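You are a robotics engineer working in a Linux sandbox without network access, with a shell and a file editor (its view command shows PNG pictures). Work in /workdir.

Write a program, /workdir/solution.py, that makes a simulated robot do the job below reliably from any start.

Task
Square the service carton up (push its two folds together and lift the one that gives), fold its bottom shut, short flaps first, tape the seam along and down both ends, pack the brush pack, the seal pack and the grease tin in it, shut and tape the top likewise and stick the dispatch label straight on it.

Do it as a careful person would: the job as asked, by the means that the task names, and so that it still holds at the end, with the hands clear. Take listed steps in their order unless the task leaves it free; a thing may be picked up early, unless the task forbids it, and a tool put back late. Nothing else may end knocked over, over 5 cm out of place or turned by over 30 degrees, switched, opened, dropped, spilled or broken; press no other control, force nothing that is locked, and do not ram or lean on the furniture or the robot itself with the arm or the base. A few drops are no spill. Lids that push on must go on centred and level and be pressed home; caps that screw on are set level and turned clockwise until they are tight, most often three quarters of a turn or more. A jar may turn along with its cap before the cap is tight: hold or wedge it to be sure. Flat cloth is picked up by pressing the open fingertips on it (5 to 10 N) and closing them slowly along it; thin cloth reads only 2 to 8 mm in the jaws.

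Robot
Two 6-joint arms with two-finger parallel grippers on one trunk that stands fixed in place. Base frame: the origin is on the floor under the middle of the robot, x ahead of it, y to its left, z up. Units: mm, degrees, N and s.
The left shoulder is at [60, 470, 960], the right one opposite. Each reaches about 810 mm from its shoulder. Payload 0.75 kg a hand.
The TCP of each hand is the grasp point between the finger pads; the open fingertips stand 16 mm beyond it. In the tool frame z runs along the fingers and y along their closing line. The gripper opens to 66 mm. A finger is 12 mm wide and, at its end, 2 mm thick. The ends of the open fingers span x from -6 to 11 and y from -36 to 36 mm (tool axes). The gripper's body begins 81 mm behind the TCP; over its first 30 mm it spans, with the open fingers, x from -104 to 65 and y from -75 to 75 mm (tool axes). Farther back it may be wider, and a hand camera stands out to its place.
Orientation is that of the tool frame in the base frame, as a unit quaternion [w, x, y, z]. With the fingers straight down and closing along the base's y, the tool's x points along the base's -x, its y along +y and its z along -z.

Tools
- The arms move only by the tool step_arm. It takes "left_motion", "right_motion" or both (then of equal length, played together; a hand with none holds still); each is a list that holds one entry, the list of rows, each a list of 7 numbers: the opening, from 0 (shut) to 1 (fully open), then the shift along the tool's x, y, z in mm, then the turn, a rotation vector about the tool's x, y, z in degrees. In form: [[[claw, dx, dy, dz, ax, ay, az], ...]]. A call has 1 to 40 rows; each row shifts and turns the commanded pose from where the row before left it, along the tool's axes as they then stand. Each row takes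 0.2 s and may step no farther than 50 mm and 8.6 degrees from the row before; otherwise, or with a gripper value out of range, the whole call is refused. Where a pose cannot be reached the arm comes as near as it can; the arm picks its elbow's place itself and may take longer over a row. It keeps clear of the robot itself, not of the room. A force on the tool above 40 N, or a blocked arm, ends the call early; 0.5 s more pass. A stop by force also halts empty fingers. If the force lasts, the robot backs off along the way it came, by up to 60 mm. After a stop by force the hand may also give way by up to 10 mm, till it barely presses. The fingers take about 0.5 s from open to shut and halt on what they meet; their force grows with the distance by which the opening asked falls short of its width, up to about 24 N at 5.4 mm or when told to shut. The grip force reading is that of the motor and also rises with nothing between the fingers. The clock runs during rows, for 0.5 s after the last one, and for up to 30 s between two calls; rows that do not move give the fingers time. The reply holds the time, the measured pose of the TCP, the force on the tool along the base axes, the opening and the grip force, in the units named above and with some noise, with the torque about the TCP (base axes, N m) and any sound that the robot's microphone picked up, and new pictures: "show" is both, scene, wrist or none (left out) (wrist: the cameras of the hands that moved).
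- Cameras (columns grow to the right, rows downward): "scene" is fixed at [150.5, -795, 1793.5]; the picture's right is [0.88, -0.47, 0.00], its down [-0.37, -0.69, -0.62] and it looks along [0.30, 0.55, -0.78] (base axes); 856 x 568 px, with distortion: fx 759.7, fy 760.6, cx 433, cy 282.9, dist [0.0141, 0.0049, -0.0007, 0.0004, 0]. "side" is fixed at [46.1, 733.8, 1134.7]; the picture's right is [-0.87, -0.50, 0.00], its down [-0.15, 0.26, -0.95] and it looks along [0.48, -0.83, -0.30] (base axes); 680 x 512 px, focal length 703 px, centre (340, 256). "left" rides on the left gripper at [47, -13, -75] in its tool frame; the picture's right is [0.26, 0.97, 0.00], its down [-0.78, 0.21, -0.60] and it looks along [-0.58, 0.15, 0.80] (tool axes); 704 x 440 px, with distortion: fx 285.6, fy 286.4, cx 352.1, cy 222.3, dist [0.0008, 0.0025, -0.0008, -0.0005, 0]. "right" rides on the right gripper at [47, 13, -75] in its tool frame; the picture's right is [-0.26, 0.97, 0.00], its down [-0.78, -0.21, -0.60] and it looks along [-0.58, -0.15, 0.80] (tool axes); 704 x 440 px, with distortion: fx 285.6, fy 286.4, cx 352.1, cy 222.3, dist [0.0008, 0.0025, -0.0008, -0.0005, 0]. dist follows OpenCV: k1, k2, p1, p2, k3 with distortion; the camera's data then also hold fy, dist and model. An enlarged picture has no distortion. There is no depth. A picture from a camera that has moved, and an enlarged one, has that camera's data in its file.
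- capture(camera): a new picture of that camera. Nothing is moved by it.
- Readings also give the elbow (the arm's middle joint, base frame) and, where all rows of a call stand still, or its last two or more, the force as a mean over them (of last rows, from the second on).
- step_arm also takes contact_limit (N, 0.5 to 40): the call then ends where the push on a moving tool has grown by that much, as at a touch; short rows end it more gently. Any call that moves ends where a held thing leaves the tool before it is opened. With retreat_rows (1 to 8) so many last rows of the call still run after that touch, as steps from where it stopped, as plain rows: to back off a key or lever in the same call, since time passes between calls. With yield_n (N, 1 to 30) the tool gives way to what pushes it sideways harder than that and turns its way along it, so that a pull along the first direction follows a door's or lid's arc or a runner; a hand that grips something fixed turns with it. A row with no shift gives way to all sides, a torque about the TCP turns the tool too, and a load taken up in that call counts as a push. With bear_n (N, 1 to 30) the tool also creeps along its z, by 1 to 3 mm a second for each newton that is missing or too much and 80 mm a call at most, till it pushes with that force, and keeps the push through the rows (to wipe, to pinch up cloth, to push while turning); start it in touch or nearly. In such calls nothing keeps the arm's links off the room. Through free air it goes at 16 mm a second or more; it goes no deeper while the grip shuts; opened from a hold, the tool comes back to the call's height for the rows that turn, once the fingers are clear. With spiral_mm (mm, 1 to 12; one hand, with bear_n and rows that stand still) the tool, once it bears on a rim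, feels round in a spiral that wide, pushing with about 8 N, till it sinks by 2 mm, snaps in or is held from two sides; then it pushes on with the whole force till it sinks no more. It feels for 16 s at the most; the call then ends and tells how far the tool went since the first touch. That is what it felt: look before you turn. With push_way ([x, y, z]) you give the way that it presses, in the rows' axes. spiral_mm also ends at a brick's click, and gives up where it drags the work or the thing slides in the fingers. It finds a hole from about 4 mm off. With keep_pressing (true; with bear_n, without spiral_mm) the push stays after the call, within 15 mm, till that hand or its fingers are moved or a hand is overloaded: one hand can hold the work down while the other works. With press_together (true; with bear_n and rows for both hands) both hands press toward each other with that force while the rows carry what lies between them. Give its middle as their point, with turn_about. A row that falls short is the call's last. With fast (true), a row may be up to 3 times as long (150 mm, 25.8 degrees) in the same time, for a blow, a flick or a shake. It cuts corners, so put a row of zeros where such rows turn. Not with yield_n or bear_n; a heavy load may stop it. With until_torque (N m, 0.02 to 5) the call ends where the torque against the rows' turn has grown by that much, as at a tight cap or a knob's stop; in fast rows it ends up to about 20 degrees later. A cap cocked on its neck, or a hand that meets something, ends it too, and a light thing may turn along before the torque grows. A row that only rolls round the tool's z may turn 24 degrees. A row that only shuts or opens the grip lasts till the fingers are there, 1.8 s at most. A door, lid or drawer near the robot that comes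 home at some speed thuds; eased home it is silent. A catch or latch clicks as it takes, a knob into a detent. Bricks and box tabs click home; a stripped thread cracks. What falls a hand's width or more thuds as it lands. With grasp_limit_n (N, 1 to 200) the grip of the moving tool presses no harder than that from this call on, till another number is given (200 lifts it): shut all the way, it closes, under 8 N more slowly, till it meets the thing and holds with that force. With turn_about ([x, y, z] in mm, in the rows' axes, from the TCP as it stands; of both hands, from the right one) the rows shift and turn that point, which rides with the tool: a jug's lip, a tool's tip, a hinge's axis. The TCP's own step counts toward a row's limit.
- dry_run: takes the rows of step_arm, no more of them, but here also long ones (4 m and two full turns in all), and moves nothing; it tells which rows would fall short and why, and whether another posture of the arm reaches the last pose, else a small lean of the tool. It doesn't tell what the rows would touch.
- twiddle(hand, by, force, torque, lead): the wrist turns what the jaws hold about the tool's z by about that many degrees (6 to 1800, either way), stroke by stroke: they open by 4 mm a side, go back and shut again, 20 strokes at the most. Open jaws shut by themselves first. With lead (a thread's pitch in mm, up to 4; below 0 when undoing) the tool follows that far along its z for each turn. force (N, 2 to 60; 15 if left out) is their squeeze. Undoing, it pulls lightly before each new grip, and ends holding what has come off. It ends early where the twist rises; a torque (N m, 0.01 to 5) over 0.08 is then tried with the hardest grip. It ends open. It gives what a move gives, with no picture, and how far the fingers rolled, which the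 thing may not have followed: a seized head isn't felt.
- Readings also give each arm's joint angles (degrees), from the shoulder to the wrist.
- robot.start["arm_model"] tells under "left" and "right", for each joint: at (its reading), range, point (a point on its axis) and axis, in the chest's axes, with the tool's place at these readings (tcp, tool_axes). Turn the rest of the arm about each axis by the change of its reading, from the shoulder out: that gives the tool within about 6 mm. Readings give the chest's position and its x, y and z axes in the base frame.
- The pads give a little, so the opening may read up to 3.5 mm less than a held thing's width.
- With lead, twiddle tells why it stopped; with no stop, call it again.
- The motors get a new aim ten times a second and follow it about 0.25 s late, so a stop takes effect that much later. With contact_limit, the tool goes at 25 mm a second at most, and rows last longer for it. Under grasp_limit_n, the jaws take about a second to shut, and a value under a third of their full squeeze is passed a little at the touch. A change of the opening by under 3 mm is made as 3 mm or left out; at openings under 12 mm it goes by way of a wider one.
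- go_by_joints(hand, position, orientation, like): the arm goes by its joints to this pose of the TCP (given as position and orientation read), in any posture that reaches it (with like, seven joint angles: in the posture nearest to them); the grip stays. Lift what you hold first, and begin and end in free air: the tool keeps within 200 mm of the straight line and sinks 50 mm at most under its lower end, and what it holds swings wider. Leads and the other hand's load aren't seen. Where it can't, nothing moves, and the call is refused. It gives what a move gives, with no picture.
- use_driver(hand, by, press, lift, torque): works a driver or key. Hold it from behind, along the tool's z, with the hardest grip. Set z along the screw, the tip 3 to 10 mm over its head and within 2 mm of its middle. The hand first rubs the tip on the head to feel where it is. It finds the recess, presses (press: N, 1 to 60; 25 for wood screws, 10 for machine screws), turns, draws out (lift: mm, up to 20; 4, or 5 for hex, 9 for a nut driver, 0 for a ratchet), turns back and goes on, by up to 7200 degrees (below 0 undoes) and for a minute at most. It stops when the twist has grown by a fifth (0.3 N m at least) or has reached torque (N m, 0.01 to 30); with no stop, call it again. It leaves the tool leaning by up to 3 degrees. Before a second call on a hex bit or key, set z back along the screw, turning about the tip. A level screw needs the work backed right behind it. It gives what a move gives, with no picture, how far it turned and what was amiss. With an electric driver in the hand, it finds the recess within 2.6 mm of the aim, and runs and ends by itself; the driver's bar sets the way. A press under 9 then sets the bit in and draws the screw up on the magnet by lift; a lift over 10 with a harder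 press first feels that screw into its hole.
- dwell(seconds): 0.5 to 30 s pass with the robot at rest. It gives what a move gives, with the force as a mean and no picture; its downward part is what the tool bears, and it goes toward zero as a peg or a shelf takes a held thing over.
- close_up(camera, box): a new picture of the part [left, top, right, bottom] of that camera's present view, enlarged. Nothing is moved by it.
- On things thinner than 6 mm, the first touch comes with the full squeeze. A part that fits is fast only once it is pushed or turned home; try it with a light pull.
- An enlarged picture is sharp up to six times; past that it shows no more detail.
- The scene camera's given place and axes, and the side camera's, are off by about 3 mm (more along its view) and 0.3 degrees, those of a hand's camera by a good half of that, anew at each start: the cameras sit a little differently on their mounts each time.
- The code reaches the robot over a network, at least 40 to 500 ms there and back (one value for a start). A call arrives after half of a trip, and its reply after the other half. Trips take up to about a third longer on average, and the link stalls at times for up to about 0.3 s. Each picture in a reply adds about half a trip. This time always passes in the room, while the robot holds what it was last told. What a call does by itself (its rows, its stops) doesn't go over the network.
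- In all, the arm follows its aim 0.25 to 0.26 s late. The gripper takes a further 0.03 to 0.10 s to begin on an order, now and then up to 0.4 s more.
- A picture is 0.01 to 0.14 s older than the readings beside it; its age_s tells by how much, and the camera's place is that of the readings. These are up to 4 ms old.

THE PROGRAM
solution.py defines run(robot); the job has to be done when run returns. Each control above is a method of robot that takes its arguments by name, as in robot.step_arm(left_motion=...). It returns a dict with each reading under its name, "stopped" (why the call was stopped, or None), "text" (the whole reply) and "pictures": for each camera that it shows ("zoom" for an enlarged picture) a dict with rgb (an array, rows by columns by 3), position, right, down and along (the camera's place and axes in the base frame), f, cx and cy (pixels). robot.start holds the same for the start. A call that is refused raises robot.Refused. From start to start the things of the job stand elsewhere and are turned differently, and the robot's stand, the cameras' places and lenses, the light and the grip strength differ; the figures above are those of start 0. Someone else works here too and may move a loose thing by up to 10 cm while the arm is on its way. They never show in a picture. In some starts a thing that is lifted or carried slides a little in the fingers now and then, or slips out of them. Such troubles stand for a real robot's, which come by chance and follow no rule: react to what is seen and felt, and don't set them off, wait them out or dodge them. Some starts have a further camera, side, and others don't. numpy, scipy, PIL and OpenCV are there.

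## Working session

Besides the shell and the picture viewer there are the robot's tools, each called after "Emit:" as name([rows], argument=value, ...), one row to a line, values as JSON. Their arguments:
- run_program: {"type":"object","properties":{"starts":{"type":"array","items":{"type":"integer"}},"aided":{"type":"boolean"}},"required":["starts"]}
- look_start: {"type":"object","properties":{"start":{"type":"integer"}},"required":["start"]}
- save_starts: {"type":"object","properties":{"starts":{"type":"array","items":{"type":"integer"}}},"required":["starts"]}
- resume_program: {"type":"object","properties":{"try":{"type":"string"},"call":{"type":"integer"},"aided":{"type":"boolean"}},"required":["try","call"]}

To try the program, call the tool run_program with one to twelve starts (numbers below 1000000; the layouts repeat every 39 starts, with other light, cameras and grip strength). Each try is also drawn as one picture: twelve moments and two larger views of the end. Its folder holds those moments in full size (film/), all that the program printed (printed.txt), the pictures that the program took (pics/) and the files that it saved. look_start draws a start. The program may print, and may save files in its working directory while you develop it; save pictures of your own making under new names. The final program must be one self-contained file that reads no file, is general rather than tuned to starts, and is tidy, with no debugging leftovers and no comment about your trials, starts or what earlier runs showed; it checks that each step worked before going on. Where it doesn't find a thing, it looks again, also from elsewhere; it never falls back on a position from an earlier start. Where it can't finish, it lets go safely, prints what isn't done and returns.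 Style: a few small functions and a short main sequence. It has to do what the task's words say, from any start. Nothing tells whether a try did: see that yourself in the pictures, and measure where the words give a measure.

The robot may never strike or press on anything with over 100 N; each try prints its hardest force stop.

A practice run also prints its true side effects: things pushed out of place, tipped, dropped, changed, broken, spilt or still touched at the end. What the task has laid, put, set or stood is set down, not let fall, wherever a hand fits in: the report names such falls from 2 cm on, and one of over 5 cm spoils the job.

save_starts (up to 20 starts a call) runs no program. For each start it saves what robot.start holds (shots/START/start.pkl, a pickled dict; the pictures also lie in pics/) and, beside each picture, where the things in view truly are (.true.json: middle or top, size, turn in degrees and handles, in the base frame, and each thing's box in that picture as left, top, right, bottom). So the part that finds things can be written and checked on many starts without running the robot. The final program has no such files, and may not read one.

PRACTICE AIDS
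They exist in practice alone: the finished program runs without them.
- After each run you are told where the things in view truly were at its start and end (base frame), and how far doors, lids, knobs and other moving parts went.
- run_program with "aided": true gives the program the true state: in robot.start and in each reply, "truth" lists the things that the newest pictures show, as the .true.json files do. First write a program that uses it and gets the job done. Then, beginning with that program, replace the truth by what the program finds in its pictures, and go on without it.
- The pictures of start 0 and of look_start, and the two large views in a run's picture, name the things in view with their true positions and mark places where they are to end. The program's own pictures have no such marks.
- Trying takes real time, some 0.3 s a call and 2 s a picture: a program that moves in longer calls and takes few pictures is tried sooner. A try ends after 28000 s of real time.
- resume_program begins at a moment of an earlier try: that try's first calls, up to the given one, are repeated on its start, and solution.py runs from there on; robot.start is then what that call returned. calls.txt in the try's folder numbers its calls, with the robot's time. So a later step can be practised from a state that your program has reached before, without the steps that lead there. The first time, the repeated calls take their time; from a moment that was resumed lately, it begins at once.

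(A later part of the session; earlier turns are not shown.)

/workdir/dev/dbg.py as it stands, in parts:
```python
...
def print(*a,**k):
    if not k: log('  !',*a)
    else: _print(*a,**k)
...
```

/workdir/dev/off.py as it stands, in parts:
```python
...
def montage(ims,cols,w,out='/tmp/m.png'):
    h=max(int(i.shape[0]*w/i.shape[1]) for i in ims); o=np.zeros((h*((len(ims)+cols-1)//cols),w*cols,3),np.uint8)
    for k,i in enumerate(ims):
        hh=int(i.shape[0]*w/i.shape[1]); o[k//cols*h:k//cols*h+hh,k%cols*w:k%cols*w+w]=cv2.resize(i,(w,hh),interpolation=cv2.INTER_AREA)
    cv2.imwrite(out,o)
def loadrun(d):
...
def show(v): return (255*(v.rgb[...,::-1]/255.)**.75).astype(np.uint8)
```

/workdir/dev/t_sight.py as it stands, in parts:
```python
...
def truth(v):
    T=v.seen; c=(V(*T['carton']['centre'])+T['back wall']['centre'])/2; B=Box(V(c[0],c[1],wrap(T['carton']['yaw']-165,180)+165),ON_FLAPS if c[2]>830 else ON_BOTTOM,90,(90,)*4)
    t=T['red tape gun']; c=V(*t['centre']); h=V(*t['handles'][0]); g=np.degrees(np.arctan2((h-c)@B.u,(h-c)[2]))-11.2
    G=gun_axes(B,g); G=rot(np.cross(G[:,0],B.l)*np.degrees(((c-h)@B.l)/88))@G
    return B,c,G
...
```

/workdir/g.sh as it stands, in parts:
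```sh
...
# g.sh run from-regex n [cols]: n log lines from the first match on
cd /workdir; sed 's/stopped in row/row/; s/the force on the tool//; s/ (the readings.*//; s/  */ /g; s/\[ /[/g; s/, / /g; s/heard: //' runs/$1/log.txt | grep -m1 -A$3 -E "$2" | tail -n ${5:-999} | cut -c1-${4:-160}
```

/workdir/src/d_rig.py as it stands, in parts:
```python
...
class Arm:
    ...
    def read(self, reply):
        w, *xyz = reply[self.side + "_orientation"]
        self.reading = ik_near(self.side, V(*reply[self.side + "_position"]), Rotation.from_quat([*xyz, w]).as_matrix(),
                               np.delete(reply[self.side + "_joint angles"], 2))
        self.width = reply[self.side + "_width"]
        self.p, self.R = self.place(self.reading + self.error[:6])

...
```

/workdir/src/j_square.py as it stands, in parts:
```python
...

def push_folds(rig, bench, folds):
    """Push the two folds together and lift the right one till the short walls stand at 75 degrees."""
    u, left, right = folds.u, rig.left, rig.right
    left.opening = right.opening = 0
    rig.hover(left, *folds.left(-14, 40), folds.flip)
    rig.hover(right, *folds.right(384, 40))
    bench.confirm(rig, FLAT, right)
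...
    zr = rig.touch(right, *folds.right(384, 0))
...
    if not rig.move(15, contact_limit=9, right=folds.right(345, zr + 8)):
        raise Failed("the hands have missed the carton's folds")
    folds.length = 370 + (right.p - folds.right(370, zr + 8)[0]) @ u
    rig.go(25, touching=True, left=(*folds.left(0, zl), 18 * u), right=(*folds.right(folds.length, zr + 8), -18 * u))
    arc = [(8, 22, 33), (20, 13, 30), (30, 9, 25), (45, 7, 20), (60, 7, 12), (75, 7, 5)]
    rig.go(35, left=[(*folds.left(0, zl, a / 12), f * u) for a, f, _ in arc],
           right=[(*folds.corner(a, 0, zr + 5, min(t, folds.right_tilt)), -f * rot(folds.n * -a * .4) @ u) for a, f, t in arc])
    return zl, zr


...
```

```bash
cd /workdir; grep -B5 -A12 -m1 "held thing left" runs/097_start53/log.txt | sed 's/ c\[.*//; s/stopped in //; s/; the comm.*//; s/  */ /g' | cut -c1-140 | head -9; cat > /tmp/a.py <<'E'
exec(open('/workdir/dev/off.py').read())
Vs,seen,err=loadrun('runs/097_start53'); last=None
for v in Vs:
    t=v.truth.get('red tape gun')
    if t and t['centre'][2]<900 and (t['centre'],t['yaw'])!=last: last=(t['centre'],t['yaw']); print(v.n,v.name,t['centre'],t['yaw'],t['tilt'])
print(Vs[-1].n)
vs=[v for v in Vs if v.name=='scene'][-3:-2]+[v for v in Vs if v.name=='right'][-3:-2]
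montage([show(v) for v in vs],2,520)
E
python3 /tmp/a.py; sed -n '/> squaring_plan/,$p' runs/097_start67/log.txt | grep -E "push_folds|overbend|^  !|squaring_plan|find flat" | sed 's/stopped in //; s/; the comm.*c\[/ c[/; s/  */ /g; s/\[ /[/g; s/ B[-.0-9]*,.*//; s/the force on the tool//; s/push_folds/pf/; s/(the readings.*)//; s/changed by.*//' | grep -vE "pf:121[1-4]" | cut -c1-150 | head -24
```

```text
#737 cut:1546 R[ 232 -125 1134] e[1 0 5] F[-3 2 -5] w21.8 gun28 roller[133 1 38] t110 
#739 cut:1546 R[ 354 -97 1149] e[ 5 0 -3] F[-7 -4 -8] w21.8 gun-5 roller[129 4 51] t90 
#740 cut:1547 R[ 361 -80 1197] e[-1 2 0] F[ -7 -6 -10] w21.8 gun-5 roller[129 24 100] t90 
#741 lay_tape:1555 L[433 -64 981] e[ 3 1 -5] F[ 0 -1 -4] w65.9 heard: snap
 > lay_tape False |r|r|rr|rr|r|snap (147s)
#742 set_down:1050 R[ 491 -305 1182] e[ 41 325 22] F[-2 0 -1] w0.0 STOP row 27 (right hand): the held thing left the tool
 ! a move was stopped: row 27 (right hand): the held thing left the tool
#746 back_off:1792 L[435 -58 986] e[ 0 -2 -18] F[ 8 -9 -1] w65.9 
#747 let_go:1801 L[ 432 -52 1045] e[-1 3 -5] F[ 12 -12 4] w65.9 
34 right [484.0, -606.0, 769.0] 10.0 0
421 right [489.0, -612.0, 769.0] 10.0 0
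507 right [496.0, -611.0, 769.0] 10.0 0
605 right [492.0, -610.0, 769.0] 10.0 0
690 right [494.0, -613.0, 769.0] 10.0 0
851
 > squaring_plan [495.9 -234.7 -61. ] -> [455.9 -194.7 -61. ] (28, 33, 15, 1, 22, False) (26s)
 > squaring_plan [461.3 -200.1 -56.4] -> [461.3 -200.1 -56.4] (28, 33, 15, 1, 22, False) 
#112 pf:1221 L[402 -92 1039] e[1 -1 -11] F[-2 2 -4] w0.0 W2
#114 pf:1221 L[363 -15 1054] e[-2 0 4] F[5 -12 4] w0.0 W2
#115 pf:1221 L[369 -14 803] e[4 1 7] F[1 -2 2] w0.0 W2
#116 pf:1221 L[363 -18 796] e[-2 -3 0] F[-4 8 2] w0.0 
#117 pf:1222 R[545 -360 1044] e[2 0 -6] F[-13 -1 -4] w0.0 W2
#118 pf:1222 R[598 -353 795] e[-1 1 -1] F[1 0 2] w0.0 W2
 > Kind.find flat carton [460.3 -203.1 -56.2] true [461.8 -198.9 -57. ] 
#122 pf:1224 L[367 -11 769] e[2 5 0] F[0 -3 2] w0.0 
#123 pf:1224 L[366 -18 752] e[1 -3 10] F[2 -5 1] w0.0 STOP row 6 (left hand):  
#124 pf:1225 R[602 -352 779] e[3 2 10] F[2 1 2] w0.0 
#125 pf:1225 R[599 -354 760] e[0 1 18] F[14 0 -3] w0.0 STOP row 5 (right hand):  
#126 pf:1226 L[365 -16 752] e[0 0 -1] F[3 -10 -3] w0.0 R[597 -355 764] e[-2 -1 -3] F[12 1 -5] w0.0 
#127 pf:1227 L[374 -26 754] e[2 1 1] F[-4 9 4] w0.0 R[599 -350 768] e[2 1 0] F[15 1 -4] w0.0 
#128 pf:1228 R[577 -322 769] e[-1 0 1] F[16 2 -3] w0.0 
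 ! the hands have missed the carton's folds; trying again
 > squaring_plan [466.1 -209. -57.7] -> [466.1 -209. -57.7] (0, 33, 15, 1, 22, False) 
#147 pf:1221 L[347 -39 1045] e[-4 -2 -5] F[6 -13 4] w0.0 W2
#148 pf:1221 L[355 -40 802] e[4 -3 7] F[1 -2 3] w0.0 
#149 pf:1221 L[348 -39 796] e[-2 -2 1] F[1 -1 1] w0.0 
#150 pf:1222 R[551 -384 1047] e[4 -1 -3] F[-8 0 -1] w0.0 W2
#151 pf:1222 R[577 -379 793] e[-1 2 -3] F[1 0 3] w0.0 W2
 > Kind.find flat carton [467.7 -215.2 -57.2] true [461.8 -198.9 -57. ] 
```

View /tmp/m.png

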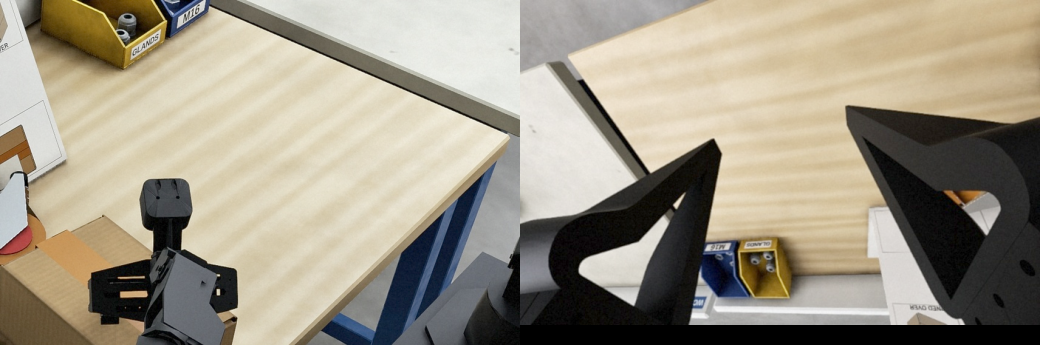

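```bash
cd /workdir && sed -n '/have missed/,$p' runs/097_start67/log.txt | grep -E "push_folds|overbend|^  !|squaring_plan|locate flat|slide:1196" | sed 's/stopped in //; s/; the comm.*c\[/ c[/; s/  */ /g; s/\[ /[/g; s/ B[-.0-9]*,.*//; s/the force on the tool//; s/push_folds/pf/; s/(the readings.*)//; s/changed by.*//' | grep -vE "pf:122[1-2]|pf:1226" | awk '!/pf:122[45]/ || /STOP/' | cut -c1-125 | sed -n '2,30p'; echo; grep -B4 -m1 "cannot reach" runs/097_start62/log.txt | sed 's/  */ /g; s/ B[-.0-9]*,.*//' | cut -c1-130; grep -m2 squaring_plan runs/097_start62/log.txt | tail -1; echo; grep -B9 -m1 "not opened" runs/097_start48/log.txt | sed 's/  */ /g; s/ B[-.0-9]*,.*//; s/overbend//' | cut -c1-150
```

```text
 > Bench.locate flat carton [466.1 -209. -57.7] true [461.8 -198.9 -57. ] (17s)
 > squaring_plan [466.1 -209. -57.7] -> [466.1 -209. -57.7] (0, 33, 15, 1, 22, False) 
#156 pf:1224 L[352 -39 752] e[1 -2 10] F[0 0 2] w0.0 STOP row 7 (left hand):  
#158 pf:1225 R[578 -383 760] e[1 -2 18] F[9 0 -2] w0.0 STOP row 6 (right hand):  
#160 pf:1227 L[359 -47 755] e[1 2 1] F[-4 10 3] w0.0 R[575 -378 765] e[0 0 -3] F[16 0 -6] w0.0 W2
#161 pf:1228 R[556 -348 769] e[0 0 1] F[13 0 -4] w0.0 
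 ! the hands have missed the carton's folds; trying again
 > Bench.locate flat carton [472.1 -217.9 -57.7] true [472.7 -216.6 -58. ] (14s)
 > squaring_plan [472.1 -217.9 -57.7] -> [472.1 -217.9 -57.7] (0, 33, 0, -1, 22, False) 
#188 pf:1224 L[363 -45 751] e[0 -4 11] F[-1 0 0] w0.0 STOP row 7 (left hand):  
#190 pf:1225 R[584 -388 750] e[1 2 8] F[1 -1 3] w0.0 STOP row 8 (right hand):  
#192 pf:1227 L[372 -52 754] e[2 1 1] F[-7 9 2] w0.0 R[578 -387 755] e[-3 0 -2] F[14 0 -5] w0.0 W2
#193 pf:1228 R[575 -381 758] e[13 -24 0] F[-10 0 0] w0.0 STOP row 7 (right hand):  
#194 pf:1231 L[374 -56 756] e[4 -3 6] F[-10 17 2] w0.0 R[577 -385 759] e[0 -4 1] F[5 -20 2] w0.0 W3
#195 pf:1233 L[370 -51 751] e[1 1 1] F[3 -6 -7] w0.0 R[514 -282 901] e[-3 3 1] F[10 -1 8] w0.0 W77
 > pf 372 [-3.8 -6.2] (25s)
#196 overbend:1243 R[530 -306 888] e[2 -4 3] F[-11 -2 3] w30.0 W74
 ! the left arm cannot reach [369. -51. 754.]; trying again
 > Bench.locate flat carton [471.8 -228.5 -57.7] true [478.8 -223.9 -57. ] (12s)
#230 slide:1196 R[479 -238 765] e[0 -2 0] F[-1 -4 21] w65.1 
 > Bench.locate flat carton [475.1 -221.1 -56.9] true [476.8 -219.9 -57. ] (15s)
 > squaring_plan [475.1 -221.1 -56.9] -> [475.1 -221.1 -56.9] (0, 33, 0, -1, 22, False) 
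#253 pf:1224 L[364 -48 752] e[1 -2 11] F[-2 3 2] w0.0 STOP row 7 (left hand):  
#255 pf:1225 R[587 -389 758] e[-2 2 16] F[-10 1 0] w0.0 STOP row 7 (right hand):  
#257 pf:1227 L[372 -56 754] e[1 1 1] F[-6 10 3] w0.0 R[588 -387 766] e[1 1 -1] F[17 0 -4] w0.0 c[436, -157, 742] y-57 t0 W2
#258 pf:1228 R[568 -359 767] e[0 0 1] F[14 1 -4] w0.0 c[436, -158, 742] y-57 t0 W2
EXC Failed("the hands have missed the carton's folds") [('stages', 1980), ('f', 1989), ('attempt', 1818), ('square_up', 1270)

#167 push_folds:1231 L[295 -88 760] e[ 2 -2 5] F[-3 26 3] w0.0 R[ 340 -473 760] e[-1 -2 -1] F[ 0 -22 2] w0.0 c[337, -205, 742] y-8
#168 push_folds:1233 L[294 -84 756] e[1 0 3] F[ 1 -6 -9] w0.0 R[ 326 -354 904] e[-2 2 -2] F[-1 -3 -4] w0.0 c[336, -204, 742] y-84 
 > push_folds 371 [-1.6 -1.4] (27s)
#169 overbend:1243 R[ 331 -377 891] e[ 0 -2 1] F[ 0 -4 12] w30.7 c[337, -204, 742] y-84 t0 W75
 ! the left arm cannot reach [292. -83. 758.]; trying again
  > squaring_plan [ 345.  -258.2  -83.8] -> [ 345.  -258.2  -94.8] (-25, 33, 30, -1, 33, True) (9s)

 > push_folds 370 [-3. -3.8] (35s)
#130 :1243 R[ 506 -357 888] e[0 0 1] F[-10 -1 0] w30.0 
#131 :1244 L[354 -99 759] e[-6 2 -2] F[ 4 -8 -6] w0.0 R[ 481 -320 876] e[ -4 -3 -16] F[12 0 -3] w30.0 
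#132 :1246 L[341 -65 808] e[ 3 -4 3] F[ 4 -9 -5] w0.0 c[401, -230, 742] y-63 t0 W2
#133 :1247 L[ 338 -60 1052] e[-4 5 1] F[ 1 -1 -5] w0.0 c[401, -230, 742] y-63 t0 W2
#134 :1248 R[ 458 -268 880] e[ 0 -1 -6] F[11 2 -3] w30.0 c[401, -230, 742] y-63 t0 W2
#135 :1249 R[ 436 -226 863] e[-1 0 -4] F[3 2 2] w30.0 
#137 :1251 R[ 480 -307 935] e[ 1 -2 -6] F[ 0 1 -4] w30.0 c[401, -230, 742] y-63 t0 W2
 > search [ 477. -189. -62. 79.] share 0.56 true [ 435. -296.5 117. ] c[401, -230, 742] y-63 t0 W2
 ! the carton has not opened up; trying again
```

```bash
cd /workdir; ls; wc -l src/*.py; cat mk.sh; cat src/h_site.py src/y_main.py src/z_run.py
```

```text
__pycache__
bak
bak_0135
bak_0300
bak_0510
bak_0620
cfg.txt
d.sh
dev
g.sh
l.sh
ls_true.py
m.sh
mk.sh
pics
r.sh
runs
s.sh
shots
solution.py
src
start0
  136 src/a_kin.py
   88 src/b_cam.py
   92 src/c_fit.py
  248 src/d_rig.py
  128 src/e_things.py
  131 src/f_survey.py
  103 src/g_carton.py
   74 src/h_site.py
  108 src/i_packs.py
  215 src/j_square.py
  104 src/k_close.py
  151 src/k_tape.py
   56 src/l_turn.py
   73 src/m_fill.py
   83 src/n_label.py
   52 src/y_main.py
   11 src/z_run.py
 1853 total
#!/bin/bash
# mk.sh a b..: src/*.py + dev/dbg.py + dev/a.py ... -> solution.py
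cd /workdir; cat src/[a-y]_*.py dev/dbg.py $(for f in "$@"; do echo dev/$f.py; done) > solution.py; python3 -m py_compile solution.py
# ---------------------------------------------------------------- poses at the upright carton

ROLLER, GRIP = V(141.5, -50.5, 0), V(-36, -17.5, -8)       # in the tape gun's own axes
HOLD = rot(Y * -37) @ DOWN                                  # the hand's axes in those of the gun


def gun_axes(box, lean):
    return rot(box.l * -lean) @ np.stack([-Z, -box.u, -box.l], 1)


def gun_pose(box, s, z, lean, hold=HOLD, grip=GRIP):
    """Hand pose that has the gun's roller over the seam at s, z, with the handle leant toward the robot."""
    G = gun_axes(box, lean)
    return box.at(s, 0, z) + G @ (grip - ROLLER), G @ hold


def gun_turn(arm, box, count, hold=HOLD, grip=GRIP):
    """Joint angles that turn the gun about its roller, over the near edge, into the other posture of the wrist."""
    ends = [arm.solve(*gun_pose(box, 108, 44, lean, hold, grip), lean > 0) for lean in (0, near_lean(box) - 10)]
    return [arm.bring(q, box.at(108, 0, 44), hold.T @ (ROLLER - grip)) for q in np.linspace(*ends, count)]


def holding(box, turn=-35, force=0, tilt=43, u=19, l=29, z=0):
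    """The open left hand on the shut long flaps, its far finger at u, l; as it stands, one finger is on each flap."""
    R = tool(aim(box.heading - 180 + turn, tilt), x=-Z)
    return *tip(box.at(u, l, z + 7), R, 34), -force * Z


def aside(box, force=0, z=0):
    """The left hand on the left long flap alone, out of the tape gun's way."""
    return holding(box, -80, force, 45, -20, 62, z)


def squeezing(pose, roll, grip, lift=0, away=0, force=0):
    """Both open hands on the carton's long sides; it stands upright at roll 0, and on its top flaps at 180.

    Only the ends of the finger pads hold on card, so the hands stay nearly square to the sides."""
    M, (c, s) = rot(Z * pose[2]) @ rot(Y * roll), cs(roll)
    middle = V(*pose[:2], TABLE + 111 * abs(s) + max(54 * c, -126 * c) + lift) + M @ grip
    up = M[:, 2] * np.sign(grip[2])
    return [(*tip(middle + (79 + away) * out, tool(-out - .14 * up, x=-up)), -force * out) for out in (-M[:, 1], M[:, 1])]


def squeezing_room(rig, bench, pose, roll, grip, *kinds):
    """Least room, in degrees and millimetres, that the arms have in this hold."""
    rooms = []
    for arm, (p, R, _) in zip(rig.arms.values(), squeezing(pose, roll, grip, away=8)):
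        wrist = p - 200 * R[:, 2] - SHOULDER[arm.side]
        rooms += [slack(arm.solve(p, R, True)), (norm(wrist[:2]) - 160) / 3, bench.gap(hand_points(p, R, 66), *kinds)]
    return min(rooms)


def site_score(rig, bench, box):
    """How much room the arms have, in degrees and millimetres, to shut, tape and turn the carton at this place."""
    near, far = gun_pose(box, 112, -36, near_lean(box)), gun_pose(box, -136, 26, 0)
    joints = [rig.left.solve(*holding(box)[:2]), rig.left.solve(*aside(box)[:2]), rig.right.solve(*near, True),
              rig.right.solve(*gun_pose(box, 100, 13, -3), False)]
    gun = box.at(-140, 0, -40) + (GUN.faces.reshape(-1, 3) - 29 * Z - ROLLER) @ gun_axes(box, 0).T
    return min(*map(ease, joints), *map(slack, gun_turn(rig.right, box, 5)), rig.right.spare(*far) + 3, rig.left.spare(*holding(box)[:2]),
               bench.gap(np.r_[patch(box.pose, 220, 150), gun]) - 8, bench.gap(hand_points(*near)) + 10,
               max(squeezing_room(rig, bench, box.pose, box.roll, box.grip + off * X) for off in (-50, 0, 50)),
               box.pose[0] - bench.edge - 80)


def near_lean(box):
    return 76 if box.height == ON_FLAPS else 69


def choose_site(rig, bench, height, leftmost=-130):
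    """The best place and heading for the upright carton."""
    poses = itertools.product(range(330, 421, 10), range(leftmost, -221, -15), (155, 162, 169))
    return max((Box(pose, height) for pose in poses), key=lambda box: site_score(rig, bench, box)).pose


# ---------------------------------------------------------------- the job

def back_off(rig, arm):
    if arm.taken_at is not None and arm.width > 15:
        put_back(rig, arm)
    else:
        rig.release(arm, 15)
        rig.move(40, **{arm.side: (arm.p - 12 * arm.R[:, 2] + 8 * Z, arm.R)})


def let_go(rig):
    """Put back what the hands hold, ease their grip and take them up, clear of everything."""
    for arm, step in itertools.product((rig.right, rig.left), (back_off, Rig.rise)):
        arm.push = 0 * Z
        arm.anchor()
        try:
            step(rig, arm)
        except Failed as trouble:
            print(f"{trouble} while letting go")


def attempt(rig, bench, step, *arguments):
    """Do a step; if it fails, let go, look at the carton, and begin it again."""
    for _ in range(3):
        try:
            return step(rig, bench, *arguments)
        except Failed as trouble:
            print(f"{trouble}; trying again")
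            let_go(rig)
            if bench.box:
                look_at_box(rig, bench, rig.left, rig.right)
            elif FLAT not in bench.at:
                look_at_tube(rig, bench)
    return step(rig, bench, *arguments)


JOB = [("squaring the carton up", square_up),
       ("standing it up", stand_up),
       ("folding the bottom's short flaps", fold_shorts),
       ("folding the bottom's long flaps", fold_longs),
       ("taping the bottom", tape_seam),
       ("turning the carton over", turn_over),
       ("opening the top wide", spread_longs),
       ("packing the brush pack", pack, BRUSH),
       ("packing the seal pack", pack, SEAL),
       ("packing the grease tin", pack, TIN),
       ("folding the top's short flaps", fold_shorts),
       ("folding the top's long flaps", fold_longs),
       ("taping the top", tape_seam),
       ("sticking the label on", stick_label)]


def run(robot):
    rig, to_do = Rig(robot), list(JOB)
    try:
        bench = survey(rig)
        while to_do:
            attempt(rig, bench, *to_do[0][1:])
            to_do.pop(0)
        print("The carton is packed, taped and labelled.")
    except Failed as trouble:
        let_go(rig)
        print(f"Stopped: {trouble}. Not done: {', '.join(step[0] for step in to_do)}.")
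```

```bash
cd /workdir; cat src/d_rig.py
```

```text
# ---------------------------------------------------------------- the robot

OTHER = {"left": "right", "right": "left"}
DOWN = tool(-Z, x=-X)
PARK = V(-75, -25, 115, 0, 80, 0)
HOVER = 1050        # a hand at this height passes over everything


class Arm:
    """What is known of one arm. Poses are true ones: its errors are taken out on the way to the robot."""

    def __init__(self, side):
        self.side, self.error, self.opening = side, np.zeros(9), 66
        self.lag, self.push = np.zeros(6), np.zeros(3)
        self.taken_at = None        # the joint angles with which it took what it holds

    def read(self, reply):
        w, *xyz = reply[self.side + "_orientation"]
        self.reading = ik_near(self.side, V(*reply[self.side + "_position"]), Rotation.from_quat([*xyz, w]).as_matrix(),
                               np.delete(reply[self.side + "_joint angles"], 2))
        self.width = reply[self.side + "_width"]
        self.p, self.R = self.place(self.reading + self.error[:6])

    def place(self, q):
        p, R = fk(self.side, q)
        return p + self.error[6:], R

    def solve(self, p, R, flip=None):
        """Joint angles for a pose; unless flip is given, in the wrist's plain posture if that has room."""
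        q = ik(self.side, p - self.error[6:], R, flip)
        if flip is None and (abs(q[3]) > 130 or abs(q[5]) > 167):
            return max(q, self.solve(p, R, True), key=lambda q: -np.abs(q[3::2]).max())
        return q

    def spare(self, p, R):
        """By how many millimetres the arm could stretch beyond this pose."""
        return 602.5 - norm(p - self.error[6:] - 200 * R[:, 2] - SHOULDER[self.side])

    def reaches(self, p, R, flip=None, margin=4):
        wrist = (p - 200 * R[:, 2] - SHOULDER[self.side])[:2]
        return ease(self.solve(p, R, flip)) > margin and norm(wrist) > 200

    def ease_along(self, poses, flip):
        """The least ease of the joints on the way through these poses."""
        joints = [self.solve(*poses[0][:2], flip)]
        for p, R, *_ in poses[1:]:
            joints.append(ik_near(self.side, p - self.error[6:], R, joints[-1]))
        return min(map(ease, joints))

    def bring(self, q, goal, point=0 * Z):
        """Joint angles with the wrist's ones as in q that have a point of the hand at the goal, or as near as may be."""
        q = q.copy()
        for _ in range(6):
            axes, points, p, R = chain(self.side, q)
            p = p + R @ point
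            step = np.linalg.solve(np.cross(axes, p - points)[:3].T, goal - self.error[6:] - p)
            q[:3] += np.clip(np.degrees(step), -8, 8)
            q[2] = max(q[2], 24)
        return q

    def ascent(self, q, height):
        """Joint angles that take the hand up from q, unturned unless the wrist would get into trouble."""
        (p, R), joints = self.place(q), [q]
        while p[2] < height - 1:
            p, last = V(*p[:2], min(p[2] + 15, height)), joints[-1]
            while ik(self.side, p - self.error[6:], R)[2] < min(30, last[2]):
                p = p + 2 * unit((SHOULDER[self.side] - p + 200 * R[:, 2]) * V(1, 1, 0))
            q = ik_near(self.side, p - self.error[6:], R, last)
            if ease(q) < min(ease(last), 7) or np.abs(q - last).max() > 10 or q[4] * last[4] < 0:
                q = self.bring(last, p)
                R = self.place(q)[1]
            joints.append(q)
        return joints

    def anchor(self):
        """Take the place where the arm has got to as the one it was sent to."""
        self.q = self.reading + self.error[:6]
        self.sent = self.command()

    def command(self):
        """Pose to ask for, so that the soft, rubbing joints reach q and press with the push."""
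        axes, points, p, _ = chain(self.side, self.q)
        give = np.degrees(np.cross(axes, p - points) @ self.push / 1000 / STIFFNESS)
        return fk(self.side, self.q - self.error[:6] + self.lag + give)

    def row(self, p, R, push):
        short = max(0, -self.spare(p, R))
        q = ik_near(self.side, p - self.error[6:] + short * unit(SHOULDER[self.side] - p + 200 * R[:, 2]), R, self.q)
        if short > 25 or slack(q) < -6 or np.abs(q - self.q).max() > 40:
            raise Failed(f"the {self.side} arm cannot reach {p.round()}")
        self.lag = np.clip(self.lag + (q - self.q) * FRICTION / .12, -FRICTION, FRICTION)
        self.q, self.push = q, push
        (p0, R0), (p1, R1) = self.sent, self.command()
        shift, turn = R0.T @ (p1 - p0), rotvec(R0.T @ R1)
        shift, turn = shift * min(1, 49.5 / (norm(shift) + 1e-9)), turn * min(1, 8.5 / (norm(turn) + 1e-9))
        self.sent = p0 + R0 @ shift, R0 @ rot(turn)
        return [float(v) for v in (min(self.opening / 66, 1), *shift, *turn)]


class Rig:
    """The two arms and their cameras."""

    def __init__(self, robot):
        self.robot, self.heard = robot, ""
        self.errors = {"left": np.zeros(15), "right": np.zeros(15), "scene": np.zeros(6)}
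        self.arms = {side: Arm(side) for side in SHOULDER}
        self.left, self.right = self.arms["left"], self.arms["right"]
        self.scene = View("scene", robot.capture(camera="scene")["pictures"]["scene"])
        self.reply = robot.start
        self.set_errors(self.errors)

    def set_errors(self, errors):
        self.errors = errors
        self.scene.correct(errors)
        for side, arm in self.arms.items():
            arm.error = errors[side][6:]
            arm.read(self.reply)
            arm.anchor()

    def call(self, name, **arguments):
        try:
            self.reply = getattr(self.robot, name)(**arguments)
        except self.robot.Refused as refusal:
            raise Failed(f"a move was refused: {refusal}")
        self.heard += "".join(line for line in self.reply["text"].splitlines() if "heard" in line)
        for arm in self.arms.values():
            arm.read(self.reply)
        return self.reply["stopped"] or ("out of reach" if "out of reach" in self.reply["text"] else None)

    def move(self, speed=150, turn=40, touching=False, left=None, right=None, **options):
        """Go through goals (p, R, push in N, opening in mm; the last two may be left out), both hands in step.

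        Tells why it stopped early, if it did."""
        paths = {arm: path if isinstance(path, list) else [path]
                 for arm, path in ((self.left, left), (self.right, right)) if path is not None}
        rows = {arm: [] for arm in paths}
        for arm in paths:
            if not touching and not arm.push.any():
                arm.anchor()
        for goals in zip(*paths.values()):
            legs = []
            for arm, (p, R, *rest) in zip(paths, goals):
                p0, R0 = arm.place(arm.q)
                push, arm.opening = rest + [0 * Z, arm.opening][len(rest):]
                legs.append((arm, p0, p - p0, R0, rotvec(R0.T @ R), arm.push, push - arm.push))
            n = int(max(max(norm(dp) / min(speed / 5, 28), norm(dr) / min(turn / 5, 6), norm(df) / 4)
                        for _, _, dp, _, dr, _, df in legs)) + 1
            for k in np.arange(1, n + 1) / n:
                for arm, p0, dp, R0, dr, f0, df in legs:
                    rows[arm].append(arm.row(p0 + k * dp, R0 @ rot(k * dr), f0 + k * df))
        for i in range(0, len(rows[arm]), 40):
            stopped = self.call("step_arm", **{a.side + "_motion": [r[i:i + 40]] for a, r in rows.items()}, **options)
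            if stopped:
                for arm in paths:
                    arm.lag, arm.push = np.zeros(6), np.zeros(3)
                    arm.anchor()
                return stopped

    def go(self, *arguments, **options):
        """A move that has to run to its end."""
        stopped = self.move(*arguments, **options)
        if stopped:
            raise Failed(f"a move was stopped: {stopped}")

    def grip(self, arm, width, force=200):
        arm.opening = width
        self.call("step_arm", **{arm.side + "_motion": [[[width / 66, 0, 0, 0, 0, 0, 0]] * 5]}, grasp_limit_n=force)

    def release(self, arm, by):
        arm.taken_at = None
        self.grip(arm, min(66, arm.width + by))

    def trace(self, arm, joints, speed=150):
        self.go(speed, **{arm.side: [arm.place(q) for q in joints]})

    def follow(self, arm, joints, speed=250):
        """Go through joint angles; where the wrist passes its straight posture, it has to hop by its joints."""
        bent = [q for q in joints if abs(q[4]) > 7 or q is joints[-1]]
        before = [q for q in bent if q[4] * arm.q[4] > 0]
        if before:
            self.trace(arm, before, speed)
        if len(before) < len(bent):
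            q = bent[len(before)] - arm.error[:6]
            p, R = fk(arm.side, q)
            self.call("go_by_joints", hand=arm.side, position=p.tolist(), like=np.insert(q, 2, 0).tolist(),
                      orientation=np.roll(Rotation.from_matrix(R).as_quat(), 1).tolist())
            arm.lag = np.zeros(6)
            self.trace(arm, bent[len(before):], speed)

    def swing(self, arm, goal, speed=250):
        """Go to these joint angles by the shortest way, with the hand held up on the way."""
        start, climb, joints = arm.reading + arm.error[:6], arm.place(goal)[0][2] - arm.p[2], []
        for k in np.linspace(0, 1, int(np.abs(goal - start).max() / 3) + 2)[1:]:
            q = start + k * (goal - start)
            while arm.place(q)[0][2] < arm.p[2] + k * climb - 1:
                q[1] -= .2
            joints.append(q)
        self.follow(arm, joints, speed)

    def park(self, *arms):
        for arm in arms:
            if np.abs(arm.q - PARK).max() > 5:
                self.rise(arm)
                self.swing(arm, PARK)

    def rise(self, arm, height=HOVER, speed=150):
        if arm.p[2] < height - 10:
            self.trace(arm, arm.ascent(arm.reading + arm.error[:6], height)[1:], speed)

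    def hover(self, arm, p, R, flip=None, height=HOVER):
        """Take the hand up, over, and down to a pose in the open."""
        self.rise(arm, height)
        way = arm.ascent(arm.solve(p, R, flip), height)[::-1]
        self.swing(arm, way[0])
        self.trace(arm, way)
        if norm(arm.p - p) > 5:
            self.go(**{arm.side: (p, R)})

    def touch(self, arm, p, R, depth=14):
        """Go down through a pose till the hand meets something; tells how far above the pose that was."""
        self.go(**{arm.side: (p + 14 * Z, R)}, speed=80)
        if not self.move(25, contact_limit=10, **{arm.side: (p - depth * Z, R)}):
            raise Failed(f"the {arm.side} hand touched nothing")
        return arm.p[2] - p[2]

    def view(self, arm):
        """A picture from the hand's camera."""
        self.call("dwell", seconds=.5)
        picture = self.robot.capture(camera=arm.side)["pictures"][arm.side]
        return View(arm.side, picture, arm.reading).correct(self.errors)

    def overview(self, centre=None, size=500):
        """A picture from the fixed camera, enlarged about a point if one is given."""
        if centre is None:
            return View("scene", self.robot.capture(camera="scene")["pictures"]["scene"]).correct(self.errors)
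        frame = V(*self.scene.rgb.shape[1::-1])
        half = frame * min(.5, size * self.scene.K[0, 0] / norm(centre - self.scene.p) / frame[1] / 2)
        middle = np.clip(self.scene.project(centre), half, frame - half)
        box = [int(v) for v in (*(middle - half), *(middle + half))]
        return View("scene", self.robot.close_up(camera="scene", box=box)["pictures"]["zoom"]).correct(self.errors)


def eye(place, target, roll=0):
    """Hand pose that has its camera at that place, with the target in view beyond the fingers."""
    R = tool(target - place, x=-X) @ rot(Z * roll) @ rot(Y * 25)
    return place - R @ V(47, 0, -75), R
```

```bash
cd /workdir; cat src/j_square.py
```

```text
# ---------------------------------------------------------------- squaring up

class Folds:
    """Poses of the two shut hands at the folds of the flat carton; s runs from the left fold to the right one."""

    def __init__(self, pose, offset=0, tilt=0, lean=0, camera=1, right_tilt=0, flip=False):
        self.u = az(wrap(pose[2] + 90, 180) - 90)
        self.n = np.cross(Z, self.u)
        self.fold = V(*pose[:2], TABLE) - 185 * self.u
        self.origin, self.length = self.fold + offset * self.n, 370
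        self.tilt, self.lean, self.camera, self.right_tilt, self.flip = tilt, lean, camera, right_tilt, flip

    def left(self, s, z, more=0):
        R = rot(self.n * -(self.tilt + more)) @ rot(self.u * self.lean) @ tool(-Z, x=self.camera * self.n)
        return tip(self.origin + s * self.u + (z + 1 + 8 * cs(self.lean)[1]) * Z, R)

    def stop(self, z, k, away=0):
        """The left hand as it leans away from the rising wall and still keeps the carton from sliding."""
        return self.left(-away, z + 11 * k + away, 6 + k * (43 - self.tilt))

    def right(self, s, z, tilt=None, y=0):
        R = rot(self.n * (self.right_tilt if tilt is None else tilt)) @ tool(-Z, x=-self.n)
        return tip(self.origin + s * self.u + (z + 1) * Z, R, y)

    def corner(self, angle, ds, dz, tilt, y=0):
        """The right hand at the fold that rises, with the short walls at that angle."""
        c, s = cs(angle)
        return self.right(self.length - 150 + 150 * c + 3 * s + ds, 150 * s + dz, tilt, y)

    def tube(self):
        """Where the squared tube will lie."""
        return V(*(self.fold + 110 * self.u)[:2], bearing(self.u), 82)


def squaring_way(rig, bench, pose, margin):
    """The plainest way to take the flat carton at this pose, as (cost, how, points that the hands take up)."""
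    ways = itertools.product((-25, 0, 28), (33, 40), (0, 15, 30), (-1, 1), (33, 22), (False, True))
    if not any(rig.right.reaches(*pinch(Folds(pose).tube(), turn, 0, 45), False, 25) for turn in (25, 0, -25, -45)):
        return None
    for how in sorted(ways, key=lambda w: w[2] + w[1] - w[4] + 3 * w[5]):
        folds = Folds(pose, *how)
        left, right = folds.left(-14, 0, 5), folds.right(384, 5)
        way = [folds.left(*goal) for goal in ((-14, 40), (-14, 0), (15, 0), (0, 0, 6))] + [folds.stop(0, 1), folds.stop(0, 1, 45)]
        if rig.right.reaches(*right, margin=margin / 2) and rig.left.ease_along(way, folds.flip) > margin / 2:
            wall = np.linspace(-125 * folds.n, 125 * folds.n, 11) + folds.fold - 25 * folds.u + 75 * Z
            hands = np.r_[hand_points(*left), hand_points(*right), hand_points(*way[-2]), hand_points(*way[-1]), wall]
            if (bench.gap(hands) > margin and min(left[0][0], right[0][0]) > bench.edge + 15 + margin
                    and hands[:, 2].min() > TABLE - 3 and rig.right.reaches(*folds.corner(120, -26, 0, 33, 17), margin=margin / 4)):
                return 2 * (how[2] + how[1] - how[4]), how, hands
    return None


def squaring_plan(rig, bench):
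    """Where to slide the flat carton, how to take it there, and the points that all this sweeps."""
    flat = bench.at[FLAT]
    way = squaring_way(rig, bench, flat, 7)
    if way:
        return flat, *way[1:]
    turns = {0, *(round(wrap(heading - flat[2], 180)) for heading in (-95, -82, -70))}
    steps, best = np.arange(-220, 141, 20), (np.inf,)
    shifts = sorted((np.hypot(x, y) + 4 * abs(a), x, y, a) for x in steps for y in steps for a in turns)
    room = min(10, bench.gap(patch(flat, 370, 250)) - 3)
    for margin in (18, 12):
        for cost, *shift in shifts:
            pose = flat + shift
            if cost < best[0] and pose[0] > bench.edge + 65:
                swept = np.concatenate([patch(flat + k * V(*shift), 370, 250) for k in (.3, .65, 1)])
                way = bench.gap(swept) > room and squaring_way(rig, bench, pose, margin)
                if way and cost + way[0] < best[0]:
                    best = cost + way[0], pose, way[1], np.r_[way[2], swept]
        if len(best) > 1:
            return best[1:]
    raise Failed("there is no room to square the carton up")


def slide(rig, start, goal):
    """Drag the flat carton with the open right hand pressed on it."""
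    def pose(k, force=0):
        folds = Folds(start + k * (goal - start))
        return *tip(folds.fold + 195 * folds.u + top * Z, tool(-Z, x=-folds.n)), -force * Z

    rig.park(rig.left)
    rig.right.opening, top = 66, 7
    p, R, _ = pose(0)
    rig.hover(rig.right, p + 40 * Z, R)
    top += rig.touch(rig.right, p, R)
    rig.go(40, touching=True, right=pose(0, 20))
    rig.go(60, 15, right=[pose(k, 20) for k in (.25, .5, .75, 1)])
    p, R, _ = pose(1)
    rig.go(60, right=[(p, R), (p + 40 * Z, R)])


def make_room(rig, bench, site):
    """Shift packs and slide the flat carton till both hands can get at its folds; tells how they can."""
    for _ in range(6):
        start = bench.locate(rig, FLAT, rig.left, rig.right)
        goal, how, points = squaring_plan(rig, bench)
        points = np.r_[points, patch(site, 290, 230)]
        if bench.in_the_way(points, 14):
            clear_away(rig, bench, points, 14)
        elif goal is start:
            return Folds(goal, *how)
        if goal is not start:
            slide(rig, start, goal)
            bench.at[FLAT] = goal
    raise Failed("the flat carton does not get to where it can be squared")


def push_folds(rig, bench, folds):
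    """Push the two folds together and lift the right one till the short walls stand at 75 degrees."""
    u, left, right = folds.u, rig.left, rig.right
    left.opening = right.opening = 0
    rig.hover(left, *folds.left(-14, 40), folds.flip)
    rig.hover(right, *folds.right(384, 40))
    bench.confirm(rig, FLAT, right)
    zl = rig.touch(left, *folds.left(-14, 0)) - .5
    zr = rig.touch(right, *folds.right(384, 0))
    rig.go(40, left=folds.left(-14, zl + 2), right=folds.right(384, zr + 8))
    rig.go(25, left=folds.left(0, zl + 2), right=folds.right(380, zr + 8))
    if not rig.move(15, contact_limit=9, right=folds.right(345, zr + 8)):
        raise Failed("the hands have missed the carton's folds")
    folds.length = 370 + (right.p - folds.right(370, zr + 8)[0]) @ u
    rig.go(25, touching=True, left=(*folds.left(0, zl), 18 * u), right=(*folds.right(folds.length, zr + 8), -18 * u))
    arc = [(8, 22, 33), (20, 13, 30), (30, 9, 25), (45, 7, 20), (60, 7, 12), (75, 7, 5)]
    rig.go(35, left=[(*folds.left(0, zl, a / 12), f * u) for a, f, _ in arc],
           right=[(*folds.corner(a, 0, zr + 5, min(t, folds.right_tilt)), -f * rot(folds.n * -a * .4) @ u) for a, f, t in arc])
    return zl, zr


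def overbend(rig, folds, zl, zr):
    """Take the raised corner in the fork of the right hand and bend the walls past square, so that they stay so."""
    def fork(angle, ds, dz, force=0, k=1):
        return *folds.corner(angle, ds, zr + 5 + dz, 5 + 28 * k, 15 * k + 2), -force * Z, 30 * k

    rig.go(25, 15, right=[fork(75, -2, -4, 0, k / 4) for k in (1, 2, 3, 4)])
    rig.go(25, touching=True, left=[folds.stop(zl, k) for k in (.4, .8, 1, 1)],
           right=[fork(75, -2, 6), fork(75, -26, 6), fork(75, -26, -3), fork(83, -26, -4, 9)])
    rig.go(100, left=folds.stop(zl, 1, 45))
    rig.rise(rig.left)
    rig.go(45, touching=True, right=[fork(94, -26, -5, 7), fork(105, -26, -5)])
    rig.move(25, touching=True, contact_limit=16, right=[fork(a, -26, -4) for a in (115, 124)])
    rig.call("dwell", seconds=30)
    rig.go(45, touching=True, right=[fork(a, -26, -2) for a in (112, 100, 88)] + [fork(88, -26, 45)])


def look_at_tube(rig, bench):
    """Measure the lying tube anew; tells whether it is there, and open."""
    views = views_of(rig, (rig.left, rig.right), V(*bench.tube[:2], TABLE + 100), 480)
    tube, share = search(views, lying, bench.tube, (12, 12, 4, 8))
    if share > .6 and tube[3] > 65:
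        bench.tube = tube
    return bench.tube is tube


def square_up(rig, bench):
    """Open the flat carton into a tube."""
    if bench.tube is None or not look_at_tube(rig, bench):
        if bench.tube is not None:      # it has sprung half shut: press it flat again
            flat = bench.locate(rig, FLAT, rig.left, rig.right)
            slide(rig, flat, flat)
        folds = make_room(rig, bench, choose_site(rig, bench, ON_FLAPS))
        heights = push_folds(rig, bench, folds)
        bench.tube = folds.tube()
        overbend(rig, folds, *heights)
        if not look_at_tube(rig, bench):
            raise Failed("the carton has not opened up")
    del bench.at[FLAT]


def pinch(tube, turn, up=21, back=0):
    """The right hand at the upper bottom flap of the lying tube, which it bends up a little."""
    u, (c, s) = az(tube[2]), cs(tube[3])
    n = np.cross(Z, u)
    p = V(*tube[:2], TABLE) + 147 * c * u + (147 * s + 1.5 + up) * Z - (101 + back) * n
    return p, rot(u * -25) @ tool(rot(Z * turn) @ n, x=u)


def standing_up(tube, turn, site):
    """Poses of the hand that lift the tube, tip it upright, turn it above everything, and set it down at the site."""
    def hand(k, place, yaw=0):
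        M = rot(Z * yaw) @ rot(u * -90 * k)
        return place + M @ (p + k * (straight - p) - middle), M @ rot(u * 25 * k) @ R

    u, (c, s), (p, R), straight = az(tube[2]), cs(tube[3]), pinch(tube, turn), pinch(tube, turn, 0, 5)[0]
    middle, goal, yaw = V(*tube[:2], TABLE + 75 * s) + 73.5 * c * u, V(*site[:2], TABLE + 126), wrap(site[2] - tube[2])
    via, way = V(365, min(tube[1], site[1]) - 20, goal[2]), []
    for k in np.linspace(0, 1, 10):
        c, s = cs(90 * k)
        way.append(hand(k, V(*(middle + (via - middle) * k * k)[:2], TABLE + 126 * s + 75 * c + 85 * k)))
    way += [hand(1, via + (goal - via) * k * k + 85 * Z, yaw * k) for k in np.linspace(0, 1, 9)[1:]]
    return way + [hand(1, goal + 35 * Z, yaw), hand(1, goal, yaw)]


def stand_up(rig, bench):
    """Lift the tube by a bottom flap and stand it on its top flaps where the arms have most room."""
    if bench.box:
        return
    tube, site, right = bench.tube, choose_site(rig, bench, ON_FLAPS) - 8 * X, rig.right
    ways = {turn: [pinch(tube, turn, 0, 45), pinch(tube, turn, 0, 5), *standing_up(tube, turn, site)] for turn in range(25, -51, -5)}
    way = max(ways.values(), key=lambda way: min(right.ease_along(way, False), 18))
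    rig.park(rig.left)
    right.opening = 40
    rig.hover(right, *way[0], False)
    rig.go(60, right=way[1:3])
    rig.grip(right, 0)
    if not 1 < right.width < 8:
        raise Failed("the tube's flap is not in the hand")
    rig.go(100, 30, right=way[3:-1])
    bench.box = Box(site, ON_FLAPS, tube[3] - 3)
    rig.move(30, contact_limit=12, right=way[-1])
    rig.grip(right, 26)
    rig.go(right=(right.p + 60 * Z, right.R))
    look_at_box(rig, bench, rig.left, right)
```

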